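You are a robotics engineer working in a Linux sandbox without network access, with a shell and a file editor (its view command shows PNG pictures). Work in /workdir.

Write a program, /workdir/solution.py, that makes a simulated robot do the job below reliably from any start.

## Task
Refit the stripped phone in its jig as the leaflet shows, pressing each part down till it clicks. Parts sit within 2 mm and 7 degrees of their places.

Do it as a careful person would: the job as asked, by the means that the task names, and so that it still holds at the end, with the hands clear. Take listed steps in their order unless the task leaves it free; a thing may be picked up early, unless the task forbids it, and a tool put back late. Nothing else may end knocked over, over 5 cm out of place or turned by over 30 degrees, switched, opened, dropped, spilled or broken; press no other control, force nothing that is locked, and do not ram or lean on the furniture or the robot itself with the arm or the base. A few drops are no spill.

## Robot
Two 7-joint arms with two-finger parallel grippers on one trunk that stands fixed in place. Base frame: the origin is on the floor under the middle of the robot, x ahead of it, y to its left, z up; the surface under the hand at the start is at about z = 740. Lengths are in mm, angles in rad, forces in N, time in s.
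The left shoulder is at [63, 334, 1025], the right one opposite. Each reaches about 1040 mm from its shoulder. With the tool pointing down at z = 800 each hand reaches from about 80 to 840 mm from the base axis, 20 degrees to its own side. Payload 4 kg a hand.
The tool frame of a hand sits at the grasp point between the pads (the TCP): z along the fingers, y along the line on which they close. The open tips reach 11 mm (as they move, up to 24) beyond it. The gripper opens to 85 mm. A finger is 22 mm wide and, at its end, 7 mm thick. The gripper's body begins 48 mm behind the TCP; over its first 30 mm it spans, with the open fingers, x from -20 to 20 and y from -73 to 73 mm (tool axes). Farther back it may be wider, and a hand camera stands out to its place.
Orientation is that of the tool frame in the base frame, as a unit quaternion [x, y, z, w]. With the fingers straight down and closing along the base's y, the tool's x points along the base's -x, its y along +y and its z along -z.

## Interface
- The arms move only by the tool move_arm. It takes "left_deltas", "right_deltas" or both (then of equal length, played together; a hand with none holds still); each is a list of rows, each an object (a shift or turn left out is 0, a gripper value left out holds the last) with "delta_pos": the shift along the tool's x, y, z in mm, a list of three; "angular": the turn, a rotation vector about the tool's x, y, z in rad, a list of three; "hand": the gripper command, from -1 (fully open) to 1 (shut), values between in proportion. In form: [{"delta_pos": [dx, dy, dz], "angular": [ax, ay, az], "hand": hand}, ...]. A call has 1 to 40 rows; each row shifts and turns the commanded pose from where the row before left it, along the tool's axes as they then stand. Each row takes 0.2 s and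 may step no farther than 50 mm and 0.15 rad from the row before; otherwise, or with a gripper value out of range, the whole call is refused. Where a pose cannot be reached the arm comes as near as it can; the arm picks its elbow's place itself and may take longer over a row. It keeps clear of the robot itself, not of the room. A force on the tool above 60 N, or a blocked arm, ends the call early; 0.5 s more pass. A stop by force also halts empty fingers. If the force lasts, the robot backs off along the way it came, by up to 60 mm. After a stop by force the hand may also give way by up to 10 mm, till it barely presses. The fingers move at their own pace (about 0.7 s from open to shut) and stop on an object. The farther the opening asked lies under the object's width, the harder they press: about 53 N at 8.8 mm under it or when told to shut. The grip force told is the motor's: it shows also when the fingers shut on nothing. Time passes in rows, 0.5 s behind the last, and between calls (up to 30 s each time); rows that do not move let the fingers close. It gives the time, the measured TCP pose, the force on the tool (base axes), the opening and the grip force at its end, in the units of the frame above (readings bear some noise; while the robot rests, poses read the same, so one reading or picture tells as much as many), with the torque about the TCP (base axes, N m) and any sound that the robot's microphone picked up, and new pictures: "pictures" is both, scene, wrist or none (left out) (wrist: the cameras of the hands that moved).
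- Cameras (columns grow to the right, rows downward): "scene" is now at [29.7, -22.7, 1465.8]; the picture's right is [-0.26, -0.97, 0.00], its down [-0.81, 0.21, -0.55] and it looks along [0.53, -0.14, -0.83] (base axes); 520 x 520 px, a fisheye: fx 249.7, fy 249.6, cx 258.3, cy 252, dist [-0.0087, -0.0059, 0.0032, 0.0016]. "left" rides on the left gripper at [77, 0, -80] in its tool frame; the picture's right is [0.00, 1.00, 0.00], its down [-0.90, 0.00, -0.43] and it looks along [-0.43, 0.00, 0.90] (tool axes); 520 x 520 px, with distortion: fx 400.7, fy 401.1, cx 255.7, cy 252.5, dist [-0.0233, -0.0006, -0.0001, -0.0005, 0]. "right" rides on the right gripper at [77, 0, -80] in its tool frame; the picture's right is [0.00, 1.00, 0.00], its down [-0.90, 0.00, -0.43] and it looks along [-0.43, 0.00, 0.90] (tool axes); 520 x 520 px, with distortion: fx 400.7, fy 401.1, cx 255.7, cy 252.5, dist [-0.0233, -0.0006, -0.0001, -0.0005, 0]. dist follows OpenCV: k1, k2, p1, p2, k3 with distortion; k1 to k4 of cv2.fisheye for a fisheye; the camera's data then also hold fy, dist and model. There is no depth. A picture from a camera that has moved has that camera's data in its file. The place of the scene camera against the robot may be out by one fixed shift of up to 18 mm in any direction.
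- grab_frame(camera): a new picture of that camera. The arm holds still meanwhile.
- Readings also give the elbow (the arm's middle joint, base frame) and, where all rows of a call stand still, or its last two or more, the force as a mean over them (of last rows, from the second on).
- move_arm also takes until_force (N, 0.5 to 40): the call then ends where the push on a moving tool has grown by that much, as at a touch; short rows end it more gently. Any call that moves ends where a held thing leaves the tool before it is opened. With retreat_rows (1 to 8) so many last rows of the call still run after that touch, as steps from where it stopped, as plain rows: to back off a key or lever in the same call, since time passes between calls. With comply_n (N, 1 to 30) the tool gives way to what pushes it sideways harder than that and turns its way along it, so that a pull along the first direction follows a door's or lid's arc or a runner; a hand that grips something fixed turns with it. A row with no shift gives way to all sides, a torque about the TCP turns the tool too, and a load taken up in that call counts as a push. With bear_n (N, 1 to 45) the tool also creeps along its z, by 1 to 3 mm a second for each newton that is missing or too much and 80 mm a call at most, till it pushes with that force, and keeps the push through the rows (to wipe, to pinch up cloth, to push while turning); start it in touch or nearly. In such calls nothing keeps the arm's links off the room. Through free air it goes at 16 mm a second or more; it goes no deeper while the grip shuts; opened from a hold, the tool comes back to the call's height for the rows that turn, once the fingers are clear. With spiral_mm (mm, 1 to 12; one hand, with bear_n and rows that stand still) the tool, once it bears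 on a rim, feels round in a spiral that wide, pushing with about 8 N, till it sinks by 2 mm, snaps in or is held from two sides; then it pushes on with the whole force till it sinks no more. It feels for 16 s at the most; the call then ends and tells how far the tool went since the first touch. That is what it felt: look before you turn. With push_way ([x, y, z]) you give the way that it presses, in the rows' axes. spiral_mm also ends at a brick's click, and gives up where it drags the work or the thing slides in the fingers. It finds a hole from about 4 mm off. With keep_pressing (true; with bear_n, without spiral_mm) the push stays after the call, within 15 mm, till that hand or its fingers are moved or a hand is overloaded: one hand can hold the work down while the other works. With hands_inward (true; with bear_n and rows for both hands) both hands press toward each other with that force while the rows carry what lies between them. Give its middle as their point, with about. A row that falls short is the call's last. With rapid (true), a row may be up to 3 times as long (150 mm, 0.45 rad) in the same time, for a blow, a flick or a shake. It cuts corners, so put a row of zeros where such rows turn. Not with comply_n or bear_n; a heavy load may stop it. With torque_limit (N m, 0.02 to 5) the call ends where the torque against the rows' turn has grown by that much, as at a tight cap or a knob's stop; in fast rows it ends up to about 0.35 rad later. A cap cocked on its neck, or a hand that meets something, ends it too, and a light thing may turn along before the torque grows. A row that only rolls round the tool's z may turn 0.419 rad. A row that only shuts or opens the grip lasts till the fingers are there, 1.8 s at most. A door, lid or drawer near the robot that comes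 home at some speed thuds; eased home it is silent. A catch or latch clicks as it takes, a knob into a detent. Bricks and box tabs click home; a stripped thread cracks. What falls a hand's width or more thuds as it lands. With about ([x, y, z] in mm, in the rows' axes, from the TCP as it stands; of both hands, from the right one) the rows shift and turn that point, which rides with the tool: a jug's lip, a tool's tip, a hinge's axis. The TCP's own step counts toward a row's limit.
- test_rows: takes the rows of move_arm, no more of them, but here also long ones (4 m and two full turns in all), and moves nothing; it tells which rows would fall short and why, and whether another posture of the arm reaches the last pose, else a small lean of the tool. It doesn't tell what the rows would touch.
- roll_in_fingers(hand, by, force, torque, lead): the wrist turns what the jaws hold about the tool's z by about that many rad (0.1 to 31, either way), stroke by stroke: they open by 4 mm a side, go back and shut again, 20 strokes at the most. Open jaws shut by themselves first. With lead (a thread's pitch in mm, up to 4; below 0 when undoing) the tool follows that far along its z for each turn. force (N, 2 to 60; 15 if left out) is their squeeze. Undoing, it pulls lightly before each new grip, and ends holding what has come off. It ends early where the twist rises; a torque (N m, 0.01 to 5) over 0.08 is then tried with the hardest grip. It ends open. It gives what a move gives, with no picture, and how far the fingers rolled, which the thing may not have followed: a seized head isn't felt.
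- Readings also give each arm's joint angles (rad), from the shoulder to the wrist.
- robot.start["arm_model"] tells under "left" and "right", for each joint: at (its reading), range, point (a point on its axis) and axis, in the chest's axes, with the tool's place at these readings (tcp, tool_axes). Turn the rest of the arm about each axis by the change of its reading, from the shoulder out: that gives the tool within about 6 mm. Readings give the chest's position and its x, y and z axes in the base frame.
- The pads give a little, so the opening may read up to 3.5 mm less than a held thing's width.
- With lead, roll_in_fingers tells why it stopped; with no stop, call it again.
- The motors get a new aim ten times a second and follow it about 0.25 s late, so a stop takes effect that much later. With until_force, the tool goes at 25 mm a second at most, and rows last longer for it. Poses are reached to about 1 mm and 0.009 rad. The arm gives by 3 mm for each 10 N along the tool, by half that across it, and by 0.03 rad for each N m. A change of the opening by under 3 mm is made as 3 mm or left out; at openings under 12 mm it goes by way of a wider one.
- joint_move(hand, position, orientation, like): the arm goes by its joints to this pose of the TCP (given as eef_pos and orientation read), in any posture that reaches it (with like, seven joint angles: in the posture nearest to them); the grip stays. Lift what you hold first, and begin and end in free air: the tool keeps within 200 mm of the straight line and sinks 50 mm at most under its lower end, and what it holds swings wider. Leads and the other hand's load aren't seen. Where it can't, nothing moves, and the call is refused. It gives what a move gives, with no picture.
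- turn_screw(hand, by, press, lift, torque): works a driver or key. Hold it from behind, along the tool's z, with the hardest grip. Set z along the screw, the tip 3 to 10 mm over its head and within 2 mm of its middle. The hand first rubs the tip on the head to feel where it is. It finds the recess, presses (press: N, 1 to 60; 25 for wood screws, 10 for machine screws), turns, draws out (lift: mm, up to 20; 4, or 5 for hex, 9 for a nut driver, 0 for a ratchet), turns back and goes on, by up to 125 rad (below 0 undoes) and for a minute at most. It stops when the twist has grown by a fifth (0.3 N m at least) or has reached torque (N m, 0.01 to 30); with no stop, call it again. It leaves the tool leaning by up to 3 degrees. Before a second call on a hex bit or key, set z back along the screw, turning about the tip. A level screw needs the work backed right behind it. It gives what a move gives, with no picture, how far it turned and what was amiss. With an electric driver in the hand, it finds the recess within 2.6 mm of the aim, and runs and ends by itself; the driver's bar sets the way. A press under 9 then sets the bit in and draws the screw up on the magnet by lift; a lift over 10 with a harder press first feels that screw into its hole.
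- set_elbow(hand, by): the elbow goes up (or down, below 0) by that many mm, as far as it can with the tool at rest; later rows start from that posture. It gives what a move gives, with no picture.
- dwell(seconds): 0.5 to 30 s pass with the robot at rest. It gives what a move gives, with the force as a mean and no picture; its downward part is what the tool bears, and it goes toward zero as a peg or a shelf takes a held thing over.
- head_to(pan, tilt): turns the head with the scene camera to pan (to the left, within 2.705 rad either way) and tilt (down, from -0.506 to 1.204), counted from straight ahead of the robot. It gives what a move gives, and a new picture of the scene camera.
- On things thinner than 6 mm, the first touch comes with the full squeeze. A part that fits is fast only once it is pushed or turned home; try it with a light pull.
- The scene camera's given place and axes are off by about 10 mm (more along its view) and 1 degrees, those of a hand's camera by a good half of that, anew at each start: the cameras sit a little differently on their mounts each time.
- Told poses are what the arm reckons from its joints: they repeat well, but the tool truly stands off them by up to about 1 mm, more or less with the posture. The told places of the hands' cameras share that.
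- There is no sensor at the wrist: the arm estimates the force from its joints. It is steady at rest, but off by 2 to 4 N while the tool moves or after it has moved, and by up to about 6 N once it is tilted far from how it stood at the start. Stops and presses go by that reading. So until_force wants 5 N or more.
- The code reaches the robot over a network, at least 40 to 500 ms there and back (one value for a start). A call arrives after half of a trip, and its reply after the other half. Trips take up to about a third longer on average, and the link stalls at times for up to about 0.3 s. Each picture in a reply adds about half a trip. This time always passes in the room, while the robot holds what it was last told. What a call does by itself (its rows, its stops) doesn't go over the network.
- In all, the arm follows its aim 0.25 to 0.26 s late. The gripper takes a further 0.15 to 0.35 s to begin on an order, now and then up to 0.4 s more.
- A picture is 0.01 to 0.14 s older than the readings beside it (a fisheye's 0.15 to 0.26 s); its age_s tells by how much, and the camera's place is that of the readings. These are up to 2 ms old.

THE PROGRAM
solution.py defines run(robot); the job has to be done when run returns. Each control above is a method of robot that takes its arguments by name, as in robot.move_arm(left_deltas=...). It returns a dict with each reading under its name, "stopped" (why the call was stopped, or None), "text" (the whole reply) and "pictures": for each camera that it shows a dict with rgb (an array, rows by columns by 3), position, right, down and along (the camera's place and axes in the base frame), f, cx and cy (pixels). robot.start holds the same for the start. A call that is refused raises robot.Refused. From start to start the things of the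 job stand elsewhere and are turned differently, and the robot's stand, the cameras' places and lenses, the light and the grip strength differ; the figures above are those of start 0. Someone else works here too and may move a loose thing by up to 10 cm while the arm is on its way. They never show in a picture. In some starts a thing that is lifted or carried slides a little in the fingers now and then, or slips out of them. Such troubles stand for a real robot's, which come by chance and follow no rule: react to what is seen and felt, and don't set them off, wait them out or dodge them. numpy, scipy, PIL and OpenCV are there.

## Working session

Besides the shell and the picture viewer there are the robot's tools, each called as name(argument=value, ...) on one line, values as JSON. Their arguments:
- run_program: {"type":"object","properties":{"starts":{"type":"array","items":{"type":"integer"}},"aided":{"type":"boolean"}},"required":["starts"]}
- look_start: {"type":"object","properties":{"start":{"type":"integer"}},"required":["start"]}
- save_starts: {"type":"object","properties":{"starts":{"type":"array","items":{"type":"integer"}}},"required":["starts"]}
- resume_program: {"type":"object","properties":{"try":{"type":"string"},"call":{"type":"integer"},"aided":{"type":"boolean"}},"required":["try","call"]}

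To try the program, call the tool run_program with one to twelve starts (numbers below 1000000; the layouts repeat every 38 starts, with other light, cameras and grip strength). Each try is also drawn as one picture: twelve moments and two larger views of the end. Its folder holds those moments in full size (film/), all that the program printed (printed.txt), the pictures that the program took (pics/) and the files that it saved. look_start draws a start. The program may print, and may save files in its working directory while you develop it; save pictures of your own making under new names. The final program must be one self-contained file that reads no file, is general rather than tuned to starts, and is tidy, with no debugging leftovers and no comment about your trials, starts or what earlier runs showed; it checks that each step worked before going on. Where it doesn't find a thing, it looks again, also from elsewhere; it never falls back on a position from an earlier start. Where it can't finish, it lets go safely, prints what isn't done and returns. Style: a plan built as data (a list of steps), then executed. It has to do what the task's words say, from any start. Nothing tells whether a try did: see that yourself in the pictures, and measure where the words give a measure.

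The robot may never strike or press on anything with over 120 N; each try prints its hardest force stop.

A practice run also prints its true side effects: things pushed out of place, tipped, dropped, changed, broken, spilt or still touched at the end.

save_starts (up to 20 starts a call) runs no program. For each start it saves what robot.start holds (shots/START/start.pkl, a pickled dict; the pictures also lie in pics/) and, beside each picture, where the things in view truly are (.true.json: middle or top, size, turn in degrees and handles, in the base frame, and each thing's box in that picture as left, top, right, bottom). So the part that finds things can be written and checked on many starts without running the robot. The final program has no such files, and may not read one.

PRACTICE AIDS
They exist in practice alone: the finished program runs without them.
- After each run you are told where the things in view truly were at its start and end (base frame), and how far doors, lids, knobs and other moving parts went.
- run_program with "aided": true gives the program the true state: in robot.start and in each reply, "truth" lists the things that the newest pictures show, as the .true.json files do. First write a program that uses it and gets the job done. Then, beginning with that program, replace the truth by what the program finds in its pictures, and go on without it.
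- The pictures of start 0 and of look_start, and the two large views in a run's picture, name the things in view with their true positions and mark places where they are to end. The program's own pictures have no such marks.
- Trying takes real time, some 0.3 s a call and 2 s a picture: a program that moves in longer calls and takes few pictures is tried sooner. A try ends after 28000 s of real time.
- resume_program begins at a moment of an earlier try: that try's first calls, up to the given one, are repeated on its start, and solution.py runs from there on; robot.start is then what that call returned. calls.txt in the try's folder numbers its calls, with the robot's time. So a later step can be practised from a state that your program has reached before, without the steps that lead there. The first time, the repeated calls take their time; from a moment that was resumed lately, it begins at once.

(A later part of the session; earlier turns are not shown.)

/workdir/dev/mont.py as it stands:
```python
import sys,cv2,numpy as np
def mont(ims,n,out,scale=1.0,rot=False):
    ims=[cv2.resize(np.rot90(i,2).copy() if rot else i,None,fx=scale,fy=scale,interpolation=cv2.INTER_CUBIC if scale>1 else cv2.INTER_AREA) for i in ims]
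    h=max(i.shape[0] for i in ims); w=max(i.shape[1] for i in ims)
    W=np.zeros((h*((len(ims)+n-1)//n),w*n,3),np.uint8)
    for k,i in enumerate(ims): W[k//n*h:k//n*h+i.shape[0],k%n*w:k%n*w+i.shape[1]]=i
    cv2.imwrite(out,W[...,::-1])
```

```bash
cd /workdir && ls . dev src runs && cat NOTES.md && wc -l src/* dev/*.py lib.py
```

```text
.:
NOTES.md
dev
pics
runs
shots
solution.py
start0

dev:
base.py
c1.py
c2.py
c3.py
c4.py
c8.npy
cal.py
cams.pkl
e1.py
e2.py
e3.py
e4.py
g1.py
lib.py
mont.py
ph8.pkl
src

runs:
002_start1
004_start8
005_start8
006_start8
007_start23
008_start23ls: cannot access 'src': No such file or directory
```

```bash
cd /workdir && cat src/00_head.py src/10_shape.py src/15_models.py
```

```text
cat: src/00_head.py: No such file or directory
cat: src/10_shape.py: No such file or directory
cat: src/15_models.py: No such file or directory
```

```bash
cd /workdir && cat src/20_picture.py; cat lib.py 2>/dev/null || cat dev/lib.py; cat dev/g1.py; cat dev/base.py
```

```text
import glob,pickle,sys
sys.path.insert(0,'/workdir/dev')
from mont import mont
for _f in sorted(glob.glob('/workdir/dev/src/*.py')): exec(compile(open(_f).read(),_f,'exec'))
np.set_printoptions(precision=2,suppress=True,linewidth=200)
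def ortho(pic,frame,w,h,s,z=0):
    u=(np.arange(int(w*s))+.5)/s-w/2; v=h/2-(np.arange(int(h*s))+.5)/s
    X=np.stack([*np.meshgrid(u,v),np.full((len(v),len(u)),z)],-1)
    m=pic.pixels(carry(inverse(pic.frame)@frame,X)).astype(np.float32)
    return cv2.remap(pic.data['rgb'],m,None,cv2.INTER_CUBIC)
def ticks(o,w,h,S,st=5):
    o=o.copy()
    for u in range(-200,200,st):
        x=int((u+w/2)*S); y=int((h/2-u)*S)
        if 0<=x<o.shape[1]: cv2.line(o,(x,0),(x,6),(0,255,255),1); cv2.putText(o,str(u),(x-8,17),0,.35,(0,255,255))
        if 0<=y<o.shape[0]: cv2.line(o,(0,y),(6,y),(0,255,255),1); cv2.putText(o,str(u),(8,y+4),0,.35,(0,255,255))
    return o
def overlay(pic,shape,seen,half=60,S=4,gamma=.8,dots=True):
    P=shape.edges[0]; c=pic.pixels(carry(seen,P.mean(0)))
    M=np.array([[S,0,S*(half-c[0])],[0,S,S*(half-c[1])]],float)
    im=cv2.warpAffine(((pic.data['rgb']/255.)**gamma*255).astype(np.uint8),M,(int(2*half*S),)*2,flags=cv2.INTER_CUBIC)
    if dots:
        pts,n,t,w,st=find_edges(pic,shape,seen,1.5); u=pic.pixels(carry(seen,pts)); r=abs((u*n).sum(1)-t)
        for q,a,b in zip(u,r,st): cv2.circle(im,tuple(np.round((q-c+half)*S).astype(int)),1,(0,255,0) if a<.7 and b>.4 else (255,0,255),-1)
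    return im
def matgain(raws):
    px=np.concatenate([p['rgb'][::4,::4].reshape(-1,3) for p in raws]).astype(float)
    t=tones(px); k=(t[:,1]<-0.12)&(t[:,1]>-0.5)&(t[:,2]<0.05)&(px[:,1]>60)
    return np.float32(COLOURS['mat'][0]/np.median(px[k],0))
exec(open('/workdir/dev/lib.py').read())
def calib(raws,ph0):
    cam=Camera(); cam.gain=matgain(raws); pics=[Picture(p,cam,p.get('opening',85)) for p in raws]
    seens=[]
    for p in pics:
        sc,f=Chart([p],ph0,(220,140),1.0).spot(PHONE,1,tuple(np.arange(-4,5)*0.012))[0]
        s0=inverse(p.frame)@f
        v,m=adjust([(p,PHONE)],lambda v:[s0@nudge(v)],[4,4,4,.02,.02,.02],(6,4,3,2,2)); best=(m[0],s0@nudge(v)); print(round(sc,2),end='/')
        seens.append(best[1]); print(round(best[0],2),end=" ")
    from scipy.optimize import least_squares
    P=PHONE.edges[0][::20]
    def res(x): return np.r_[np.concatenate([(carry(inverse(p.told@nudge(x[:6]))@ph0@nudge(x[6:]),P)-carry(s,P)).ravel() for p,s in zip(pics,seens)]),x[8]*3]
    x=least_squares(res,np.zeros(12),x_scale=[1,1,1,.01,.01,.01]*2).x
    v,m=adjust([(p,PHONE) for p in pics],lambda v:[inverse(p.told@nudge((x+v)[:6]))@ph0@nudge((x+v)[6:]) for p in pics],[2,2,2,.01,.01,.01,2,2,.1,.01,.01,.01],(3,2,2,1.5))
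    x=x+v; print(x*[1,1,1,1e3,1e3,1e3,1,1,1,1e3,1e3,1e3],m); cam.offset=nudge(x[:6]); return cam,ph0@nudge(x[6:])
if __name__=='__main__':
    D={}
    for run,side,ph in (('007_start23','right',(626,-5)),('008_start23','left',(626,-5)),('006_start8','right',(626,45))):
        L=[p for p in pickle.load(open(f'runs/{run}/log.pkl','rb')) if p['side']==side]
        R=[p for p in L if p['tag'].startswith('ph')]
        if len(R)>6: R=R[::3]
        D[run]=calib(R,flat(*ph,760,-PI/2)); 
    pickle.dump({k:(c.offset,c.gain,p) for k,(c,p) in D.items()},open('dev/cams.pkl','wb'))
import math, pickle
import numpy as np, cv2
from scipy.spatial.transform import Rotation as Rot
def rot(v): return Rot.from_rotvec(np.array(v,float)).as_matrix()
def pointing(yaw, lean=(0,0)): return rot([lean[0],lean[1],0]) @ rot([0,0,yaw]) @ np.diag([-1.,1.,-1.])
def split(R):
    a=np.cross([0,0,-1.],R[:,2]); n=np.linalg.norm(a); lean=a/max(n,1e-9)*math.atan2(n,-R[2,2])
    Y=rot(-lean)@R; return math.atan2(-Y[1,0],-Y[0,0]),lean[:2]
class Arm:
    def __init__(s, robot, side, log):
        s.robot, s.side, s.log = robot, side, log
        s.sg=-1 if side=='left' else 1; s.r = robot.start; s.aim=(s.pos,s.R); s.sh=np.array([60,330 if side=='left' else -330,1025.])
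    @property
    def pos(s): return np.array(s.r[s.side+'_eef_pos'], float)
    @property
    def R(s): return Rot.from_quat(s.r[s.side+'_orientation']).as_matrix()
    def j7(s,p,R):
        w=p-310*R[:,2]-s.sh; return (split(R)[0]-math.atan2(w[1],w[0]))%(2*math.pi)-math.pi
    def reach(s,p,R): return np.linalg.norm(p-310*R[:,2]-s.sh)
    def rows(s, pos, R, step=45., turn=0.14):
        p0,R0=s.aim; y0,l0=split(R0); y1,l1=split(R); pos=np.array(pos,float)
        want=s.j7(pos,R)-s.sg*s.r[s.side+'_joint angles'][6]
        dy=y1-y0; dy+=2*math.pi*round((want-dy)/(2*math.pi))
        if abs((y1-y0+math.pi)%(2*math.pi)-math.pi)<0.05 and np.linalg.norm(pos-p0)<150: dy=(y1-y0+math.pi)%(2*math.pi)-math.pi
        n=max(1,math.ceil(np.linalg.norm(pos-p0)/step),math.ceil(math.hypot(dy,np.linalg.norm(l1-l0))/turn))
        out=[];pp,Rp=p0,R0
        for i in range(1,n+1):
            t=i/n; p=p0+(pos-p0)*t; Ri=pointing(y0+dy*t,l0+(l1-l0)*t)
            out.append(dict(delta_pos=(Rp.T@(p-pp)).tolist(),angular=Rot.from_matrix(Rp.T@Ri).as_rotvec().tolist())); pp,Rp=p,Ri
        s.aim=(pos,R); return out
    def play(s, rows, **kw):
        while rows:
            s.r = s.robot.move_arm(**{s.side+'_deltas': rows[:40]}, **kw); rows=rows[40:]
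            if s.r['stopped'] or 'out of reach' in s.r['text']:
                s.aim=(s.pos,s.R); 
                if 'until_force' not in kw: print('STOP',s.r['stopped'],[l for l in s.r['text'].split('\n') if 'reach' in l])
                break
        return s.r
    def go(s, pos, R=None, step=45., turn=0.14, hand=None, **kw):
        rows=s.rows(pos, s.aim[1] if R is None else R, step, turn)
        if hand is not None: rows[0]['hand']=hand
        return s.play(rows, **kw)
    def home(s,p,R):
        p=np.array(p,float); w=p-s.sh
        s.r=s.robot.joint_move(hand=s.side,position=p.tolist(),orientation=Rot.from_matrix(R).as_quat().tolist(),like=[s.sg*math.atan2(w[1],w[0]),0.3,0,1.7,0,1.2,s.sg*s.j7(p,R)])
        s.aim=(p,R); s.st('home'); print(s.r[s.side+'_joint angles'])
    def grip(s,w): return s.play([{'hand':float(np.clip(1-w/42.5,-1,1))}])
    def snap(s, tag=None):
        r = s.robot.grab_frame(camera=s.side)
        p = dict(r['pictures'][s.side]); p['tcp'] = s.pos; p['R'] = s.R; p['tag'] = tag; p['side']=s.side; p['truth']=r.get('truth'); p['opening']=s.r[s.side+'_opening']
        s.log.append(p)
        return p
    def look(s, target, dist, R, tag=None, **kw):
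        cam = np.array([77., 0, -80]); al = np.array([-0.43, 0, 0.903])
        pos = np.array(target, float) - R @ (cam + al*dist)
        if s.reach(pos,R)>728 or abs(s.j7(pos,R))>2.75: print('skip',tag); return
        rows=s.rows(pos,R); s.play(rows+[{}]*2)
        return s.snap(tag)
    def st(A,tag):
        r=A.r;s=A.side
        print(tag,A.pos,'err',(A.pos-A.aim[0]).round(1),(Rot.from_matrix(A.R@A.aim[1].T).as_rotvec()*1000).round(0),'e',r[s+'_elbow'],'j7',r[s+'_joint angles'][6],'F',r[s+'_contact_force'],'op',r[s+'_opening'],r[s+'_grip_force'],'t',r['time'],(r['stopped'] or '')[:150],[l for l in r['text'].split('\n') if ('sound' in l or 'click' in l or 'heard' in l)])cat: src/20_picture.py: No such file or directory
```

```bash
cd /workdir; wc -l dev/src/*; cat dev/src/00_head.py dev/src/10_shape.py dev/src/15_models.py
```

```text
   68 dev/src/00_head.py
  133 dev/src/10_shape.py
   57 dev/src/15_models.py
  176 dev/src/20_picture.py
  434 total
"""Refit the stripped phone in its jig, part by part, in the leaflet's order.

Every thing is known by a small model made of coloured blocks.  The hand cameras
are calibrated on the phone and on the fingers, a survey finds the parts, and each
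one is measured from close by, picked, measured again in the fingers against its
pocket, set in and pressed till it clicks.  Parts that lie askew, upside down or
too far out are first laid flat on a free spot of the mat.
Lengths are in mm, angles in rad, forces in N; poses are 4 x 4 matrices.
"""
import math
from collections import namedtuple
from functools import cached_property, lru_cache

import cv2
import numpy as np
from scipy.spatial.transform import Rotation

PI = math.pi
UP = np.array([0.0, 0.0, 1.0])


# ---------------------------------------------------------------- poses

def pose(shift=(0, 0, 0), turn=(0, 0, 0)):
    """The pose with this shift and this rotation vector."""
    result = np.eye(4)
    result[:3, :3] = cv2.Rodrigues(np.array(turn, float))[0]
    result[:3, 3] = shift
    return result


def flat(x, y, z, yaw=0.0):
    return pose((x, y, z), (0, 0, yaw))


def nudge(values):
    """A small change of pose, given as three shifts and three turns."""
    return pose(values[:3], values[3:6])


def inverse(frame):
    return np.linalg.inv(frame)


def carry(frame, points):
    return np.asarray(points, float) @ frame[:3, :3].T + frame[:3, 3]


def turn_of(frame):
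    return Rotation.from_matrix(frame[:3, :3]).as_rotvec()


def yaw_of(frame):
    return math.atan2(frame[1, 0], frame[0, 0])


def tilt_of(frame):
    return math.acos(np.clip(frame[2, 2], -1, 1))


def wrap(angle, period=2 * PI):
    return (angle + period / 2) % period - period / 2


def norm(vectors):
    return np.linalg.norm(vectors, axis=-1)


# ---------------------------------------------------------------- shapes

Piece = namedtuple("Piece", "colour outline low high solid")


def block(colour, x, y, z):
    """A box over these ranges; with a single height, a mark painted on a face."""
    low, high = z if isinstance(z, tuple) else (z, z)
    outline = np.array([(x[0], y[0]), (x[1], y[0]), (x[1], y[1]), (x[0], y[1])], float)
    return Piece(colour, outline, low, high, high > low)


def disc(colour, x, y, radius, z):
    """A round mark."""
    angles = np.arange(12) * PI / 6
    return Piece(colour, np.c_[np.cos(angles), np.sin(angles)] * radius * 1.02 + (x, y), z, z, False)


def span(middle, size):
    return middle - size / 2, middle + size / 2


class Boxes:
    """Solid boxes, each given by its lower and upper corner in one frame."""

    def __init__(self, corners):
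        self.corners = np.array(corners, float).reshape(-1, 2, 3)

    def gap(self, points):
        """How far each point lies outside the nearest box (below 0: inside)."""
        beyond = np.maximum(self.corners[:, 0] - points[:, None], points[:, None] - self.corners[:, 1])
        return (norm(np.maximum(beyond, 0)) + np.minimum(beyond.max(2), 0)).min(1, initial=1e3)

    def hide(self, points, eye, margin):
        """Which points the boxes, grown by the margin, hide from the eye."""
        ray = (eye - points + 1e-9)[:, None]
        one = (self.corners[:, 0] - margin - points[:, None]) / ray
        two = (self.corners[:, 1] + margin - points[:, None]) / ray
        enter, leave = np.minimum(one, two).max(2), np.maximum(one, two).min(2)
        return ((enter < leave) & (leave > 0) & (enter < 1)).any(1)

    def skin(self, step):
        """Points spread over the faces of the boxes."""
        points = []
        for low, high in self.corners:
            axes = [np.linspace(a, b, 2 + int((b - a) / step)) for a, b in zip(low, high)]
            grid = np.stack(np.meshgrid(*axes), -1).reshape(-1, 3)
            points.append(grid[(np.isclose(grid, low) | np.isclose(grid, high)).any(1)])
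        return np.concatenate(points)


class Shape:
    """A thing made of pieces, with its origin under its middle; later pieces cover earlier ones."""

    def __init__(self, *pieces, rounding=0.0, symmetry=1, grounds=("mat", "grey", "beige")):
        self.pieces, self.rounding, self.symmetry, self.grounds = pieces, rounding, symmetry, grounds
        self.colours = sorted({piece.colour for piece in pieces})
        self.solids = Boxes([[(*p.outline.min(0), p.low), (*p.outline.max(0), p.high)] for p in pieces if p.solid])
        corners = np.concatenate([p.outline for p in pieces])
        self.low, self.high = corners.min(0), corners.max(0)
        self.size = self.high - self.low
        self.height = max(p.high for p in pieces)
        index, height = self.top(self.low + self.size * np.mgrid[0.025:1:0.05, 0.025:1:0.05].reshape(2, -1).T)
        self.face = height[index >= 0].mean()

    def top(self, places):
        """The uppermost piece at each place (-1: none) and its height."""
        index, height = np.full(len(places), -1), np.full(len(places), -1e3)
        for number, piece in enumerate(self.pieces):
            side = np.roll(piece.outline, -1, 0) - piece.outline
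            away = places[:, None] - piece.outline
            inside = (side[:, 0] * away[..., 1] >= side[:, 1] * away[..., 0]).all(1) & (piece.high >= height - 0.01)
            index[inside], height[inside] = number, piece.high
        return index, height

    @cached_property
    def edges(self):
        """Points on the edges, their directions, their weights and the step of colour across them."""
        step = max(0.8, self.size.sum() / 110)
        rows = []
        for number, piece in enumerate(self.pieces):
            for start, end in zip(piece.outline, np.roll(piece.outline, -1, 0)):
                length = norm(end - start)
                along = (end - start) / length
                out = np.array([along[1], -along[0]])
                spare = min(max(0.7, self.rounding), length / 2) if len(piece.outline) == 4 else length / 2
                places = start + along * np.linspace(spare, length - spare, 1 + int((length - 2 * spare) / step))[:, None]
                inner, outer = self.top(places - 0.2 * out), self.top(places + 0.2 * out)
                for place, own, other, level in zip(places, inner[0], outer[0], outer[1]):
                    beside = self.pieces[other].colour if other >= 0 and abs(level - piece.high) < 0.7 else None
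                    if own != number or beside == piece.colour or not (beside or piece.solid):
                        continue
                    change = np.subtract(COLOURS[piece.colour][0], COLOURS[beside][0]) if beside else np.zeros(3)
                    rows.append([*place, piece.high, *along, 0, 1.0, *change / max(norm(change), 1e-9)])
                    if piece.high - piece.low > 1.5 and level <= piece.low + 0.1:
                        rows.append([*place, piece.low, *along, 0, 0.25, 0, 0, 0])
        rows = np.array(rows)
        return rows[:, :3], rows[:, 3:6], rows[:, 6], rows[:, 7:]

    @lru_cache(maxsize=None)
    def pattern(self, cell):
        """The look from above as weights on a chart's layers: one for each colour, two for edges."""
        rim = max(2.5, 1.5 * cell)
        half = int((norm(np.maximum(-self.low, self.high)) + 2 * rim) / cell)
        fine = (np.arange(3 * (2 * half + 1)) - 3 * half - 1) * cell / 3
        index = self.top(np.stack(np.meshgrid(fine, fine), -1).reshape(-1, 2))[0].reshape(len(fine), -1)
        away = cv2.distanceTransform((index < 0).astype(np.uint8), cv2.DIST_L2, 3) * cell / 3
        layers = []
        for colour in self.colours:
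            own = np.isin(index, [n for n, piece in enumerate(self.pieces) if piece.colour == colour])
            near = cv2.distanceTransform((~own).astype(np.uint8), cv2.DIST_L2, 3) * cell / 3
            ring = (away > 0.5 * rim) & (near < 1.8 * rim)
            layers.append((own / max(own.sum(), 1) ** 0.5, ring))
        inside, outside = sum(own.sum() for own, _ in layers), sum(ring.sum() for _, ring in layers)
        layers = [cv2.resize(own / inside - 0.6 * ring / outside, (2 * half + 1,) * 2, interpolation=cv2.INTER_AREA) * 9
                  for own, ring in layers]
        points, along, weight, _ = (values[self.edges[2] == 1] for values in self.edges)
        columns, rows = np.round(points[:, :2] / cell + half).astype(int).T
        for part in (along[:, 1] ** 2 - along[:, 0] ** 2, -2 * along[:, 0] * along[:, 1]):
            layers.append(np.zeros_like(layers[0]))
            np.add.at(layers[-1], (rows, columns), part / len(points))
        return np.dstack(layers).astype(np.float32)

    @lru_cache(maxsize=None)
    def turned_pattern(self, cell, yaw):
        layers = self.pattern(cell)
        half = len(layers) // 2
        spin = cv2.getRotationMatrix2D((half, half), -math.degrees(yaw), 1)
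        layers = np.dstack([cv2.warpAffine(layer, spin, layer.shape) for layer in np.moveaxis(layers, 2, 0)])
        layers[..., -2:] = layers[..., -2:] @ flat(0, 0, 0, 2 * yaw)[:2, :2].T
        return layers


# ---------------------------------------------------------------- the hand

CAMERA_MOUNT = np.array([[0, -0.9025, -0.4308, 77], [1, 0, 0, 0], [0, -0.4308, 0.9025, -80], [0, 0, 0, 1]])


def tip_depth(opening):
    """How far the finger tips reach beyond the TCP: they swing on links 57.5 mm long."""
    return math.sqrt(57.5 ** 2 - (opening / 2 - 5.5) ** 2) - 33.0


@lru_cache(maxsize=None)
def gripper(opening):
    """The fingers and their links, in the tool's frame."""
    half, tip = opening / 2, tip_depth(opening)
    one = [[(-11, half, tip - 37.5), (11, half + 7, tip)],
           [(-8, half + 7, tip - 37.5), (8, half + 13, tip - 4)],
           [(-19, half - 2, tip - 60), (19, half + 31, tip - 34)]]
    return Boxes(one + [[(low[0], -high[1], low[2]), (high[0], -low[1], high[2])] for low, high in one])


class Fingers:
    """The outline of the finger pads against the table, as the hand's camera sees it."""
    solids = Boxes([])

    def __init__(self, opening):
        half, tip = opening / 2, tip_depth(opening)
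        rows = []
        for side in (-1, 1):
            rows += [(-11, side * half, z, 0, 0, side) for z in np.arange(tip - 26, tip - 5)]
            rows += [(x, side * half, tip, side, 0, 0) for x in np.arange(-6, 7)]
            rows += [(10.2, side * (half + y), tip - 1.3, 0, 1, 0) for y in np.arange(1.5, 5.6, 0.4)]
        rows = np.array(rows, float)
        self.edges = rows[:, :3], rows[:, 3:], np.ones(len(rows)), np.zeros((len(rows), 3))


# ---------------------------------------------------------------- the things

COLOURS = {
    "mat": ((100, 135, 115), 0.35, 0.05), "grey": ((150, 150, 155), 0.3, 0.04), "beige": ((190, 170, 130), 0.3, 0.05),
    "floor": ((115, 115, 118), 0.35, 0.06), "tape": ((185, 180, 165), 0.25, 0.06), "copper": ((175, 110, 65), 0.3, 0.12),
    "pink": ((195, 140, 155), 0.3, 0.08), "gold": ((200, 165, 90), 0.3, 0.12), "red": ((175, 65, 55), 0.3, 0.17),
    "black": ((45, 45, 48), 0.35, 0.08),
}


def contacts(x, y):
    return [block("gold", span(x + side * 1.38, 1.85), span(y, 3.2), 0) for side in (-1, 1)]


PHONE = Shape(
    block("floor", (-75, 75), (-34, 34), 0),
    *[block("red", (-78, 78), span(side * 42.2, 6), (-1, 0)) for side in (-1, 1)],
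    *[block("red", span(side * 83.2, 6), (-37, 37), (-1, 0)) for side in (-1, 1)],
    block("tape", (-18, 36), (10.4, 19.6), 0), block("tape", (-18, 36), (-19.6, -10.4), 0),
    block("copper", (-60.8, -38.6), (-29, -1), 0), block("pink", (-57.3, -48.1), (-16.7, -7.5), 0),
    *contacts(-60, 22), *contacts(-43, 22), *contacts(-70.5, -13), *contacts(60, 21.5), *contacts(60, 3), *contacts(60, -19),
    rounding=1.5, grounds=("mat",))
```

```bash
cd /workdir && cat dev/src/20_picture.py; cat dev/mont.py; cat dev/e4.py
```

```text
# ---------------------------------------------------------------- pictures

def sample(image, pixels):
    """The image's values at these pixels; 0 outside it."""
    spots = np.ascontiguousarray(pixels, np.float32).reshape(-1, 2)
    count = len(spots)
    spots = np.concatenate([spots, np.zeros((-count % 512, 2), np.float32)]).reshape(-1, 512, 2)
    values = cv2.remap(image, spots, None, cv2.INTER_LINEAR)
    return values.reshape(-1, *image.shape[2:])[:count].reshape(*pixels.shape[:-1], *image.shape[2:])


class Camera:
    """What is learnt about a hand camera: how it truly sits, where the fingers are, its colour cast."""

    def __init__(self):
        self.offset = np.eye(4)
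        self.fingers = inverse(CAMERA_MOUNT)
        self.gain = np.ones(3, np.float32)


class Picture:
    def __init__(self, data, camera, opening):
        self.data, self.camera, self.opening = data, camera, opening
        left, _, right = np.linalg.svd(np.c_[data["right"], data["down"], data["along"]])
        self.told = pose(data["position"])
        self.told[:3, :3] = left @ right
        self.image = cv2.GaussianBlur(data["rgb"].astype(np.float32), (0, 0), 0.6) * camera.gain

    @property
    def frame(self):
        return self.told @ self.camera.offset

    def pixels(self, points):
        """Where points given in the camera's frame show."""
        depth = np.maximum(points[..., 2], 1.0)
        x, y = np.clip(points[..., 0] / depth, -2, 2), np.clip(points[..., 1] / depth, -2, 2)
        k1, k2, p1, p2, k3 = self.data["dist"]
        r = x * x + y * y
        bend = 1 + r * (k1 + r * (k2 + r * k3))
        return np.stack([self.data["f"] * (x * bend + 2 * p1 * x * y + p2 * (r + 2 * x * x)) + self.data["cx"],
                         self.data["fy"] * (y * bend + p1 * (r + 2 * y * y) + 2 * p2 * x * y) + self.data["cy"]], -1)

    def within(self, pixels, border):
        return ((pixels > border) & (pixels < np.array(self.image.shape[1::-1]) - 1 - border)).all(-1)

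    def behind_hand(self, points, margin):
        """Which points, given in the camera's frame, the gripper hides."""
        to_hand = inverse(self.camera.fingers)
        return gripper(round(self.opening, 1)).hide(carry(to_hand, points), to_hand[:3, 3], margin)


def tones(rgb):
    """Brightness and two measures of hue, on a log scale."""
    red, green, blue = np.moveaxis(np.log(np.asarray(rgb, np.float32) + 15), -1, 0)
    return np.stack([(red + green + blue) / 3, red - green, blue - green], -1)


class Chart:
    """Pictures laid out on a plane, a cell to a pixel; each cell comes from the picture that sees it best."""

    def __init__(self, pictures, plane, size, cell, cover=None):
        self.plane, self.cell = plane, cell
        self.axes = [np.arange(-int(s / 2 / cell), int(s / 2 / cell) + 1) * cell for s in size]
        grid = np.stack(np.meshgrid(*self.axes, 0.0), -1).reshape(-1, 3)
        rgb, nearest = np.zeros((len(grid), 3), np.float32), np.full(len(grid), np.inf)
        for picture in pictures:
            points = carry(inverse(picture.frame) @ plane, grid)
            pixels, distance = picture.pixels(points), norm(points)
            use = np.flatnonzero(picture.within(pixels, 1) & (distance < nearest))
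            use = use[~picture.behind_hand(points[use], 1.0)]
            if cover is not None:
                use = use[~cover(picture, points[use])]
            if len(use):
                blur = 0.4 * cell * picture.data["f"] / np.median(distance[use])
                rgb[use], nearest[use] = sample(cv2.GaussianBlur(picture.image, (0, 0), blur), pixels[use]), distance[use]
        self.rgb = rgb.reshape(len(self.axes[1]), -1, 3)
        self.seen = np.isfinite(nearest).reshape(self.rgb.shape[:2])
        self.tones, self.matches = tones(self.rgb), {}

    def match(self, colour):
        """How well each cell agrees with a colour, from 0 to 1."""
        if colour not in self.matches:
            rgb, light, hue = COLOURS[colour]
            miss = (((self.tones - tones(rgb)) / np.float32([light, hue, hue])) ** 2).sum(2)
            self.matches[colour] = self.seen / (1 + miss / 8) ** 2
        return self.matches[colour]

    @cached_property
    def grain(self):
        """How strongly, and which way, the colour changes at each cell."""
        light = np.log(self.rgb + 40)
        dx, dy = cv2.Sobel(light, -1, 1, 0) / 8, cv2.Sobel(light, -1, 0, 1) / 8
        xx, yy, xy = (cv2.GaussianBlur((a * b).sum(2), (0, 0), 0.6) for a, b in ((dx, dx), (dy, dy), (dx, dy)))
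        scale = cv2.erode(self.seen.astype(np.uint8), np.ones((5, 5))) / (xx + yy + 0.05 ** 2)
        return [(xx - yy) * scale, 2 * xy * scale]

    def spot(self, shape, count=1, yaws=None):
        """The best places for a shape lying with its top in the plane, as (score, pose)."""
        if yaws is None:
            steps = max(6, round(norm(shape.size) * 1.2 / self.cell / shape.symmetry))
            yaws = np.arange(steps) * 2 * PI / shape.symmetry / steps
        ground = np.max([self.match(colour) for colour in shape.grounds], 0)
        layers = np.dstack([self.match(colour) - ground for colour in shape.colours] + self.grain).astype(np.float32)
        half = len(shape.pattern(self.cell)) // 2
        layers = np.pad(layers, ((half, half), (half, half), (0, 0)))
        scores = np.array([cv2.matchTemplate(layers, shape.turned_pattern(self.cell, yaw), cv2.TM_CCORR) for yaw in yaws])
        best, found = scores.max(0) * self.seen, []
        for _ in range(count):
            row, column = np.unravel_index(best.argmax(), best.shape)
            place = flat(self.axes[0][column], self.axes[1][row], -shape.face, yaws[scores[:, row, column].argmax()])
            found.append((float(best[row, column]), self.plane @ place))
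            cv2.circle(best, (int(column), int(row)), int(0.6 * shape.size.max() / self.cell), -9.0, -1)
        return found


def find_edges(picture, shape, seen, reach, cover=None):
    """Look for the shape's visible edges within reach (pixels) of where the pose 'seen' puts them.

    Gives the edges' points, their normals in the picture, where along these they were found,
    their weights, and their strengths (about 0 to 1)."""
    points, along, weight, change = shape.edges
    eye = inverse(seen)[:3, 3]
    in_camera = carry(seen, points)
    pixels = picture.pixels(in_camera)
    keep = picture.within(pixels, reach + 3) & ~shape.solids.hide(points, eye, -0.12)
    if not isinstance(shape, Fingers):
        keep &= ~picture.behind_hand(in_camera, 0.5)
    if cover is not None:
        keep &= ~cover(picture, in_camera)
    points, weight, change, pixels = points[keep], weight[keep], change[keep], pixels[keep]
    way = picture.pixels(carry(seen, points + 0.5 * along[keep])) - pixels
    way /= norm(way)[:, None] + 1e-9
    normal = np.c_[way[:, 1], -way[:, 0]]
    if not len(points):
        return points, normal, weight, weight, weight
    steps = np.arange(-reach - 1.5, reach + 1.6, 0.5)
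    line = pixels[:, None] + steps[:, None] * normal[:, None]
    profile = sum(sample(picture.image, line + side * way[:, None]) for side in (-1, 0, 1)) / 3
    slope = profile[:, 4:] - profile[:, :-4]
    rise = np.where(change.any(1)[:, None], np.maximum((slope * change[:, None]).sum(2), 0), norm(slope))
    steps = steps[2:-2]
    peak = (rise[:, 1:-1] >= rise[:, :-2]) & (rise[:, 1:-1] > rise[:, 2:])
    merit = peak * np.sqrt(rise[:, 1:-1]) * np.exp(-0.5 * (steps[1:-1] / reach) ** 2)
    rows, best = np.arange(len(points)), merit.argmax(1) + 1
    before, at, after = rise[rows, best - 1], rise[rows, best], rise[rows, best + 1]
    shift = steps[best] + 0.25 * np.clip((before - after) / np.minimum(before - 2 * at + after, -1e-6), -1, 1)
    strength = peak.any(1) * at ** 2 / (at ** 2 + 14.0 ** 2)
    return points, normal, (pixels * normal).sum(1) + shift, weight, strength


def adjust(views, poses, spread, reaches=(4, 3, 2, 1.5), cover=None):
    """Fit unknowns, each within about its spread of 0, so that shapes lie on the edges in pictures.

    views lists (picture, shape); poses(values) gives each shape's pose in that picture's camera.
    Gives the values and, for each view, the share of the visible edges that is met."""
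    spread = np.array(spread, float)
    values = np.zeros(len(spread))
    for reach in reaches:
        found = [find_edges(picture, shape, seen, reach, cover) for (picture, shape), seen in zip(views, poses(values))]

        def misses(trial):
            return np.concatenate([(picture.pixels(carry(seen, points)) * normal).sum(1) - target for
                                   (picture, _), seen, (points, normal, target, _, _) in zip(views, poses(trial), found)])

        miss = misses(values)
        slopes = np.stack([misses(values + 1e-4 * unit * spread) - miss for unit in np.eye(len(spread))], 1) / 1e-4
        trust = np.concatenate([weight * strength for *_, weight, strength in found])
        change = np.zeros(len(spread))
        for _ in range(4):
            weighted = slopes.T * trust / (1 + ((miss + slopes @ change) / (0.3 * reach)) ** 2) ** 2
            change = -np.linalg.solve(weighted @ slopes + np.eye(len(spread)), weighted @ miss + values / spread)
        values = values + change * spread
    met = np.split(trust * np.exp(-0.5 * (misses(values) / 0.7) ** 2), np.cumsum([len(f[0]) for f in found])[:-1])
    return values, np.array([good.sum() / (f[3].sum() + 3) for good, f in zip(met, found)])


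import sys,cv2,numpy as np
def mont(ims,n,out,scale=1.0,rot=False):
    ims=[cv2.resize(np.rot90(i,2).copy() if rot else i,None,fx=scale,fy=scale,interpolation=cv2.INTER_CUBIC if scale>1 else cv2.INTER_AREA) for i in ims]
    h=max(i.shape[0] for i in ims); w=max(i.shape[1] for i in ims)
    W=np.zeros((h*((len(ims)+n-1)//n),w*n,3),np.uint8)
    for k,i in enumerate(ims): W[k//n*h:k//n*h+i.shape[0],k%n*w:k%n*w+i.shape[1]]=i
    cv2.imwrite(out,W[...,::-1])
def run(robot):
    log=[]
    R=Arm(robot,'right',log); L=Arm(robot,'left',log)
    T={t['name']:t for t in robot.start['truth']}
    rng=np.random.default_rng(0)
    L.home([400,330,980],pointing(-1.57)); R.home([400,-330,980],pointing(1.57))
    for A,names,park in ((L,['large camera','earpiece','camera clamp','main board','plug guard'],[400,380,950]),(R,['small camera'],[400,-380,950])):
        ph=np.array(T['stripped phone']['centre'])
        A.go(A.aim[0]*[1,1,0]+[0,0,880]); 
        A.go([*ph[:2],860],pointing(1.57))
        for y,pit,d in ((1.57,0,185),(2.6,-0.3,150),(3.6,0.0,140),(4.71,0.2,160)):
            A.look(ph,d,pointing(y)@rot([0,-pit,0]),'phone')
        for n in names:
            c=np.array(T[n]['centre']); big=T[n]['size'][0]>60
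            A.go(A.aim[0]*[1,1,0]+[0,0,830]); A.go([*c[:2],830])
            y0=math.radians(T[n]['yaw']); vs=[(y0+k*math.pi/2+(0.5 if k%2 else 0),(0.3,-0.25,0.45,-0.25)[k]) for k in range(4)]
            vs.sort(key=lambda v:A.j7(c,pointing(v[0])))
            for y,pit in vs:
                if c[0]>700 and math.cos(y)<0: pit=min(pit,0)
                A.look(c,150 if big else 135,pointing(y)@rot([0,-pit,0]),n)
            A.st(n)
        for n in ([] if A is R else ['grey module board']):
            c=np.array(T[n]['centre']); A.go(A.aim[0]*[1,1,0]+[0,0,900])
            for y in (1.57,3.14,4.71): A.look(c,260,pointing(y),n)
        A.go(park,pointing(1.57 if A is L else -1.57))
    # one hand seen by the other
    for y in (math.pi/2,math.pi):
        L.go([450,100,850],pointing(y))
        for w in (85,40,12):
            L.grip(w)
            p=R.look([450,100,880],260,pointing(math.pi/2)@rot([0,-0.9,0]),f'hand{w}'); 
            if p: p['other']=(L.pos,L.R,L.r['left_opening'])
    pickle.dump(log,open('log.pkl','wb'))
```

```bash
cd /workdir && python3 -c "
import pickle
L=pickle.load(open('runs/006_start8/log.pkl','rb'))
for t in L[0]['truth']: print(t)
"; cat shots/8/pics/*scene*.true.json | head -c 3000; ls shots/8 shots/8/pics; ls runs/006_start8; tail -5 runs/006_start8/calls.txt
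```

```text
{'name': 'large camera', 'centre': [587.0, 195.0, 755.0], 'size': [15.0, 15.0, 6.0], 'yaw': -103.0, 'tilt': 0, 'foot_top_z': [752.0, 758.0]}
{'name': 'small camera', 'centre': [590.0, 453.0, 743.0], 'size': [12.0, 12.0, 6.0], 'yaw': 88.0, 'tilt': 0, 'foot_top_z': [740.0, 746.0]}
{'name': 'earpiece', 'centre': [635.0, 287.0, 747.0], 'size': [7.0, 18.0, 5.0], 'yaw': -68.0, 'tilt': 0, 'foot_top_z': [745.0, 750.0]}
{'name': 'camera clamp', 'centre': [552.0, 311.0, 755.0], 'size': [47.0, 18.0, 5.0], 'yaw': -103.0, 'tilt': 0, 'foot_top_z': [752.0, 757.0]}
{'name': 'main board', 'centre': [713.0, 121.0, 742.0], 'size': [36.0, 36.0, 4.0], 'yaw': 134.0, 'tilt': 0, 'foot_top_z': [740.0, 744.0]}
{'name': 'plug guard', 'centre': [532.0, -12.0, 743.0], 'size': [11.0, 19.0, 5.0], 'yaw': -17.0, 'tilt': 0, 'foot_top_z': [740.0, 745.0]}
{'name': 'buzzer motor', 'centre': [711.0, -36.0, 742.0], 'size': [18.0, 9.0, 5.0], 'yaw': 62.0, 'tilt': 0, 'foot_top_z': [740.0, 745.0]}
{'name': 'charging board', 'centre': [624.0, -155.0, 747.0], 'size': [26.0, 26.0, 4.0], 'yaw': 74.0, 'tilt': 0, 'foot_top_z': [745.0, 749.0]}
{'name': 'flat battery pack', 'centre': [580.0, -187.0, 754.0], 'size': [64.0, 54.0, 5.0], 'yaw': -86.0, 'tilt': 0, 'foot_top_z': [752.0, 757.0]}
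{'name': 'ribbon link', 'centre': [649.0, -212.0, 754.0], 'size': [95.0, 12.0, 5.0], 'yaw': -86.0, 'tilt': 0, 'foot_top_z': [752.0, 757.0]}
{'name': 'beige module board', 'centre': [564.0, -218.0, 746.0], 'size': [190.0, 210.0, 12.0], 'yaw': -86.0, 'tilt': 0, 'foot_top_z': [740.0, 752.0]}
{'name': 'stripped phone', 'centre': [626.0, 45.0, 762.0], 'size': [156.0, 74.0, 13.0], 'yaw': -90.0, 'tilt': 0, 'foot_top_z': [756.0, 769.0]}
{'name': 'grey module board', 'centre': [547.0, 266.0, 746.0], 'size': [180.0, 170.0, 12.0], 'yaw': -103.0, 'tilt': 0, 'foot_top_z': [740.0, 752.0]}
{"time_s": 0.0, "things": [{"name": "large camera", "centre": [587.0, 195.0, 755.0], "size": [15.0, 15.0, 6.0], "yaw": -103.0, "tilt": 0, "foot_top_z": [752.0, 758.0]}, {"name": "small camera", "centre": [590.0, 453.0, 743.0], "size": [12.0, 12.0, 6.0], "yaw": 88.0, "tilt": 0, "foot_top_z": [740.0, 746.0]}, {"name": "earpiece", "centre": [635.0, 287.0, 747.0], "size": [7.0, 18.0, 5.0], "yaw": -68.0, "tilt": 0, "foot_top_z": [745.0, 750.0]}, {"name": "camera clamp", "centre": [552.0, 311.0, 755.0], "size": [47.0, 18.0, 5.0], "yaw": -103.0, "tilt": 0, "foot_top_z": [752.0, 757.0]}, {"name": "main board", "centre": [713.0, 121.0, 742.0], "size": [36.0, 36.0, 4.0], "yaw": 134.0, "tilt": 0, "foot_top_z": [740.0, 744.0], "box": [209, 275, 222, 284]}, {"name": "plug guard", "centre": [532.0, -12.0, 743.0], "size": [11.0, 19.0, 5.0], "yaw": -17.0, "tilt": 0, "foot_top_z": [740.0, 745.0]}, {"name": "buzzer motor", "centre": [711.0, -36.0, 742.0], "size": [18.0, 9.0, 5.0], "yaw": 62.0, "tilt": 0, "foot_top_z": [740.0, 745.0]}, {"name": "charging board", "centre": [624.0, -155.0, 747.0], "size": [26.0, 26.0, 4.0], "yaw": 74.0, "tilt": 0, "foot_top_z": [745.0, 749.0]}, {"name": "speaker box", "centre": [514.0, -287.0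, 755.0], "size": [24.0, 20.0, 6.0], "yaw": -86.0, "tilt": 0, "foot_top_z": [752.0, 757.0]}, {"name": "flat battery pack", "centre": [580.0, -187.0, 754.0], "size": [64.0, 54.0, 5.0], "yaw": -86.0, "tilt": 0, "foot_top_z": [752.0, 757.0], "box": [288, 294, 308, 308]}, {"name": "ribbon link", "centre": [649.0, -212.0, 754.0], "size": [95.0, 12.0, 5.0], "yaw": -86.0, "tilt": 0, "foot_top_z": [752.0, 757.0], "box": [289, 284, 313, 290]}, {"name": "beige module board", "centre": [564.0, -218.0, 746.0], "size": [190.0, 210.0, 12.0], "yaw": -86.0, "tilt": 0, "foot_top_z": [740.0, 752.0], "box": [276, 282, 341, 335]}, {"name": "grey module board", "centre": [547.0, 266.0, 746.0], "size": [180.0, 170.0, 12.0], "yaw": -103.0, "tilt": 0, "foot_top_z": [740.0, 752.0], "box": [142, 292, 205, 340]}, {"name": "stripped phone", "centre": [626.0, 45.0, 762.0], "size": [156.0, 74.0, 13.0], "yaw": -90.0, "tilt": 0, "foot_top_z": [756.0, 769.0], "box": [212, 284, 256, 302]}, {"name": "refit leaflet", "centre": [878.0, 117.0, 873.0], "size": [420.0, 193.0, 265.0], "yaw": -86.0, "tilt": 0, "foot_top_z": [740.0, 1005.0], "box": [161, 190, 269, 270]}]}shots/8:
pics
start.pkl

shots/8/pics:
000_left.json
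000_left.png
000_left.true.json
000_right.json
000_right.png
000_right.true.json
000_scene.json
000_scene.png
000_scene.true.json
calls.txt
film
film.png
log.pkl
pics
printed.txt
solution.py
125 138.9 s move_arm
126 140.3 s move_arm
127 141.8 s move_arm
128 141.9 s grab_frame
129 142.8 s move_arm
```

look_start(start=8)

```text
time: 0.0
left_eef_pos: [491.0, 232.9, 1017.8]
left_orientation: [0.0, 1.0, 0.0, 0.001]
left_contact_force: [0.0, 0.0, 0.0]
left_moment: [0.0, 0.0, 0.0]
left_opening: 85.1
left_grip_force: 0.1
left_joint angles: [-0.349, 0.48, -0.88, 1.51, 0.375, 1.328, 2.576]
left_elbow: [236.0, 402.0, 1400.1]
right_eef_pos: [491.4, -231.8, 1006.2]
right_orientation: [-0.001, 1.0, 0.0, 0.001]
right_contact_force: [0.0, 0.0, 0.0]
right_moment: [0.0, 0.0, 0.0]
right_opening: 85.1
right_grip_force: 0.1
right_joint angles: [-0.443, 0.578, -1.096, 1.531, 0.522, 1.353, 2.443]
right_elbow: [258.9, -435.0, 1379.9]
chest position: [-0.0, -0.0, 1024.8]
chest axes: [[1.0, 0.0, 0.0], [0.0, 1.0, 0.0], [0.0, 0.0, 1.0]]
head pan, tilt: [-0.073, 0.742]
pictures: runs/009_start8/pics/000_scene.png, runs/009_start8/pics/000_right.png, runs/009_start8/pics/000_left.png
```

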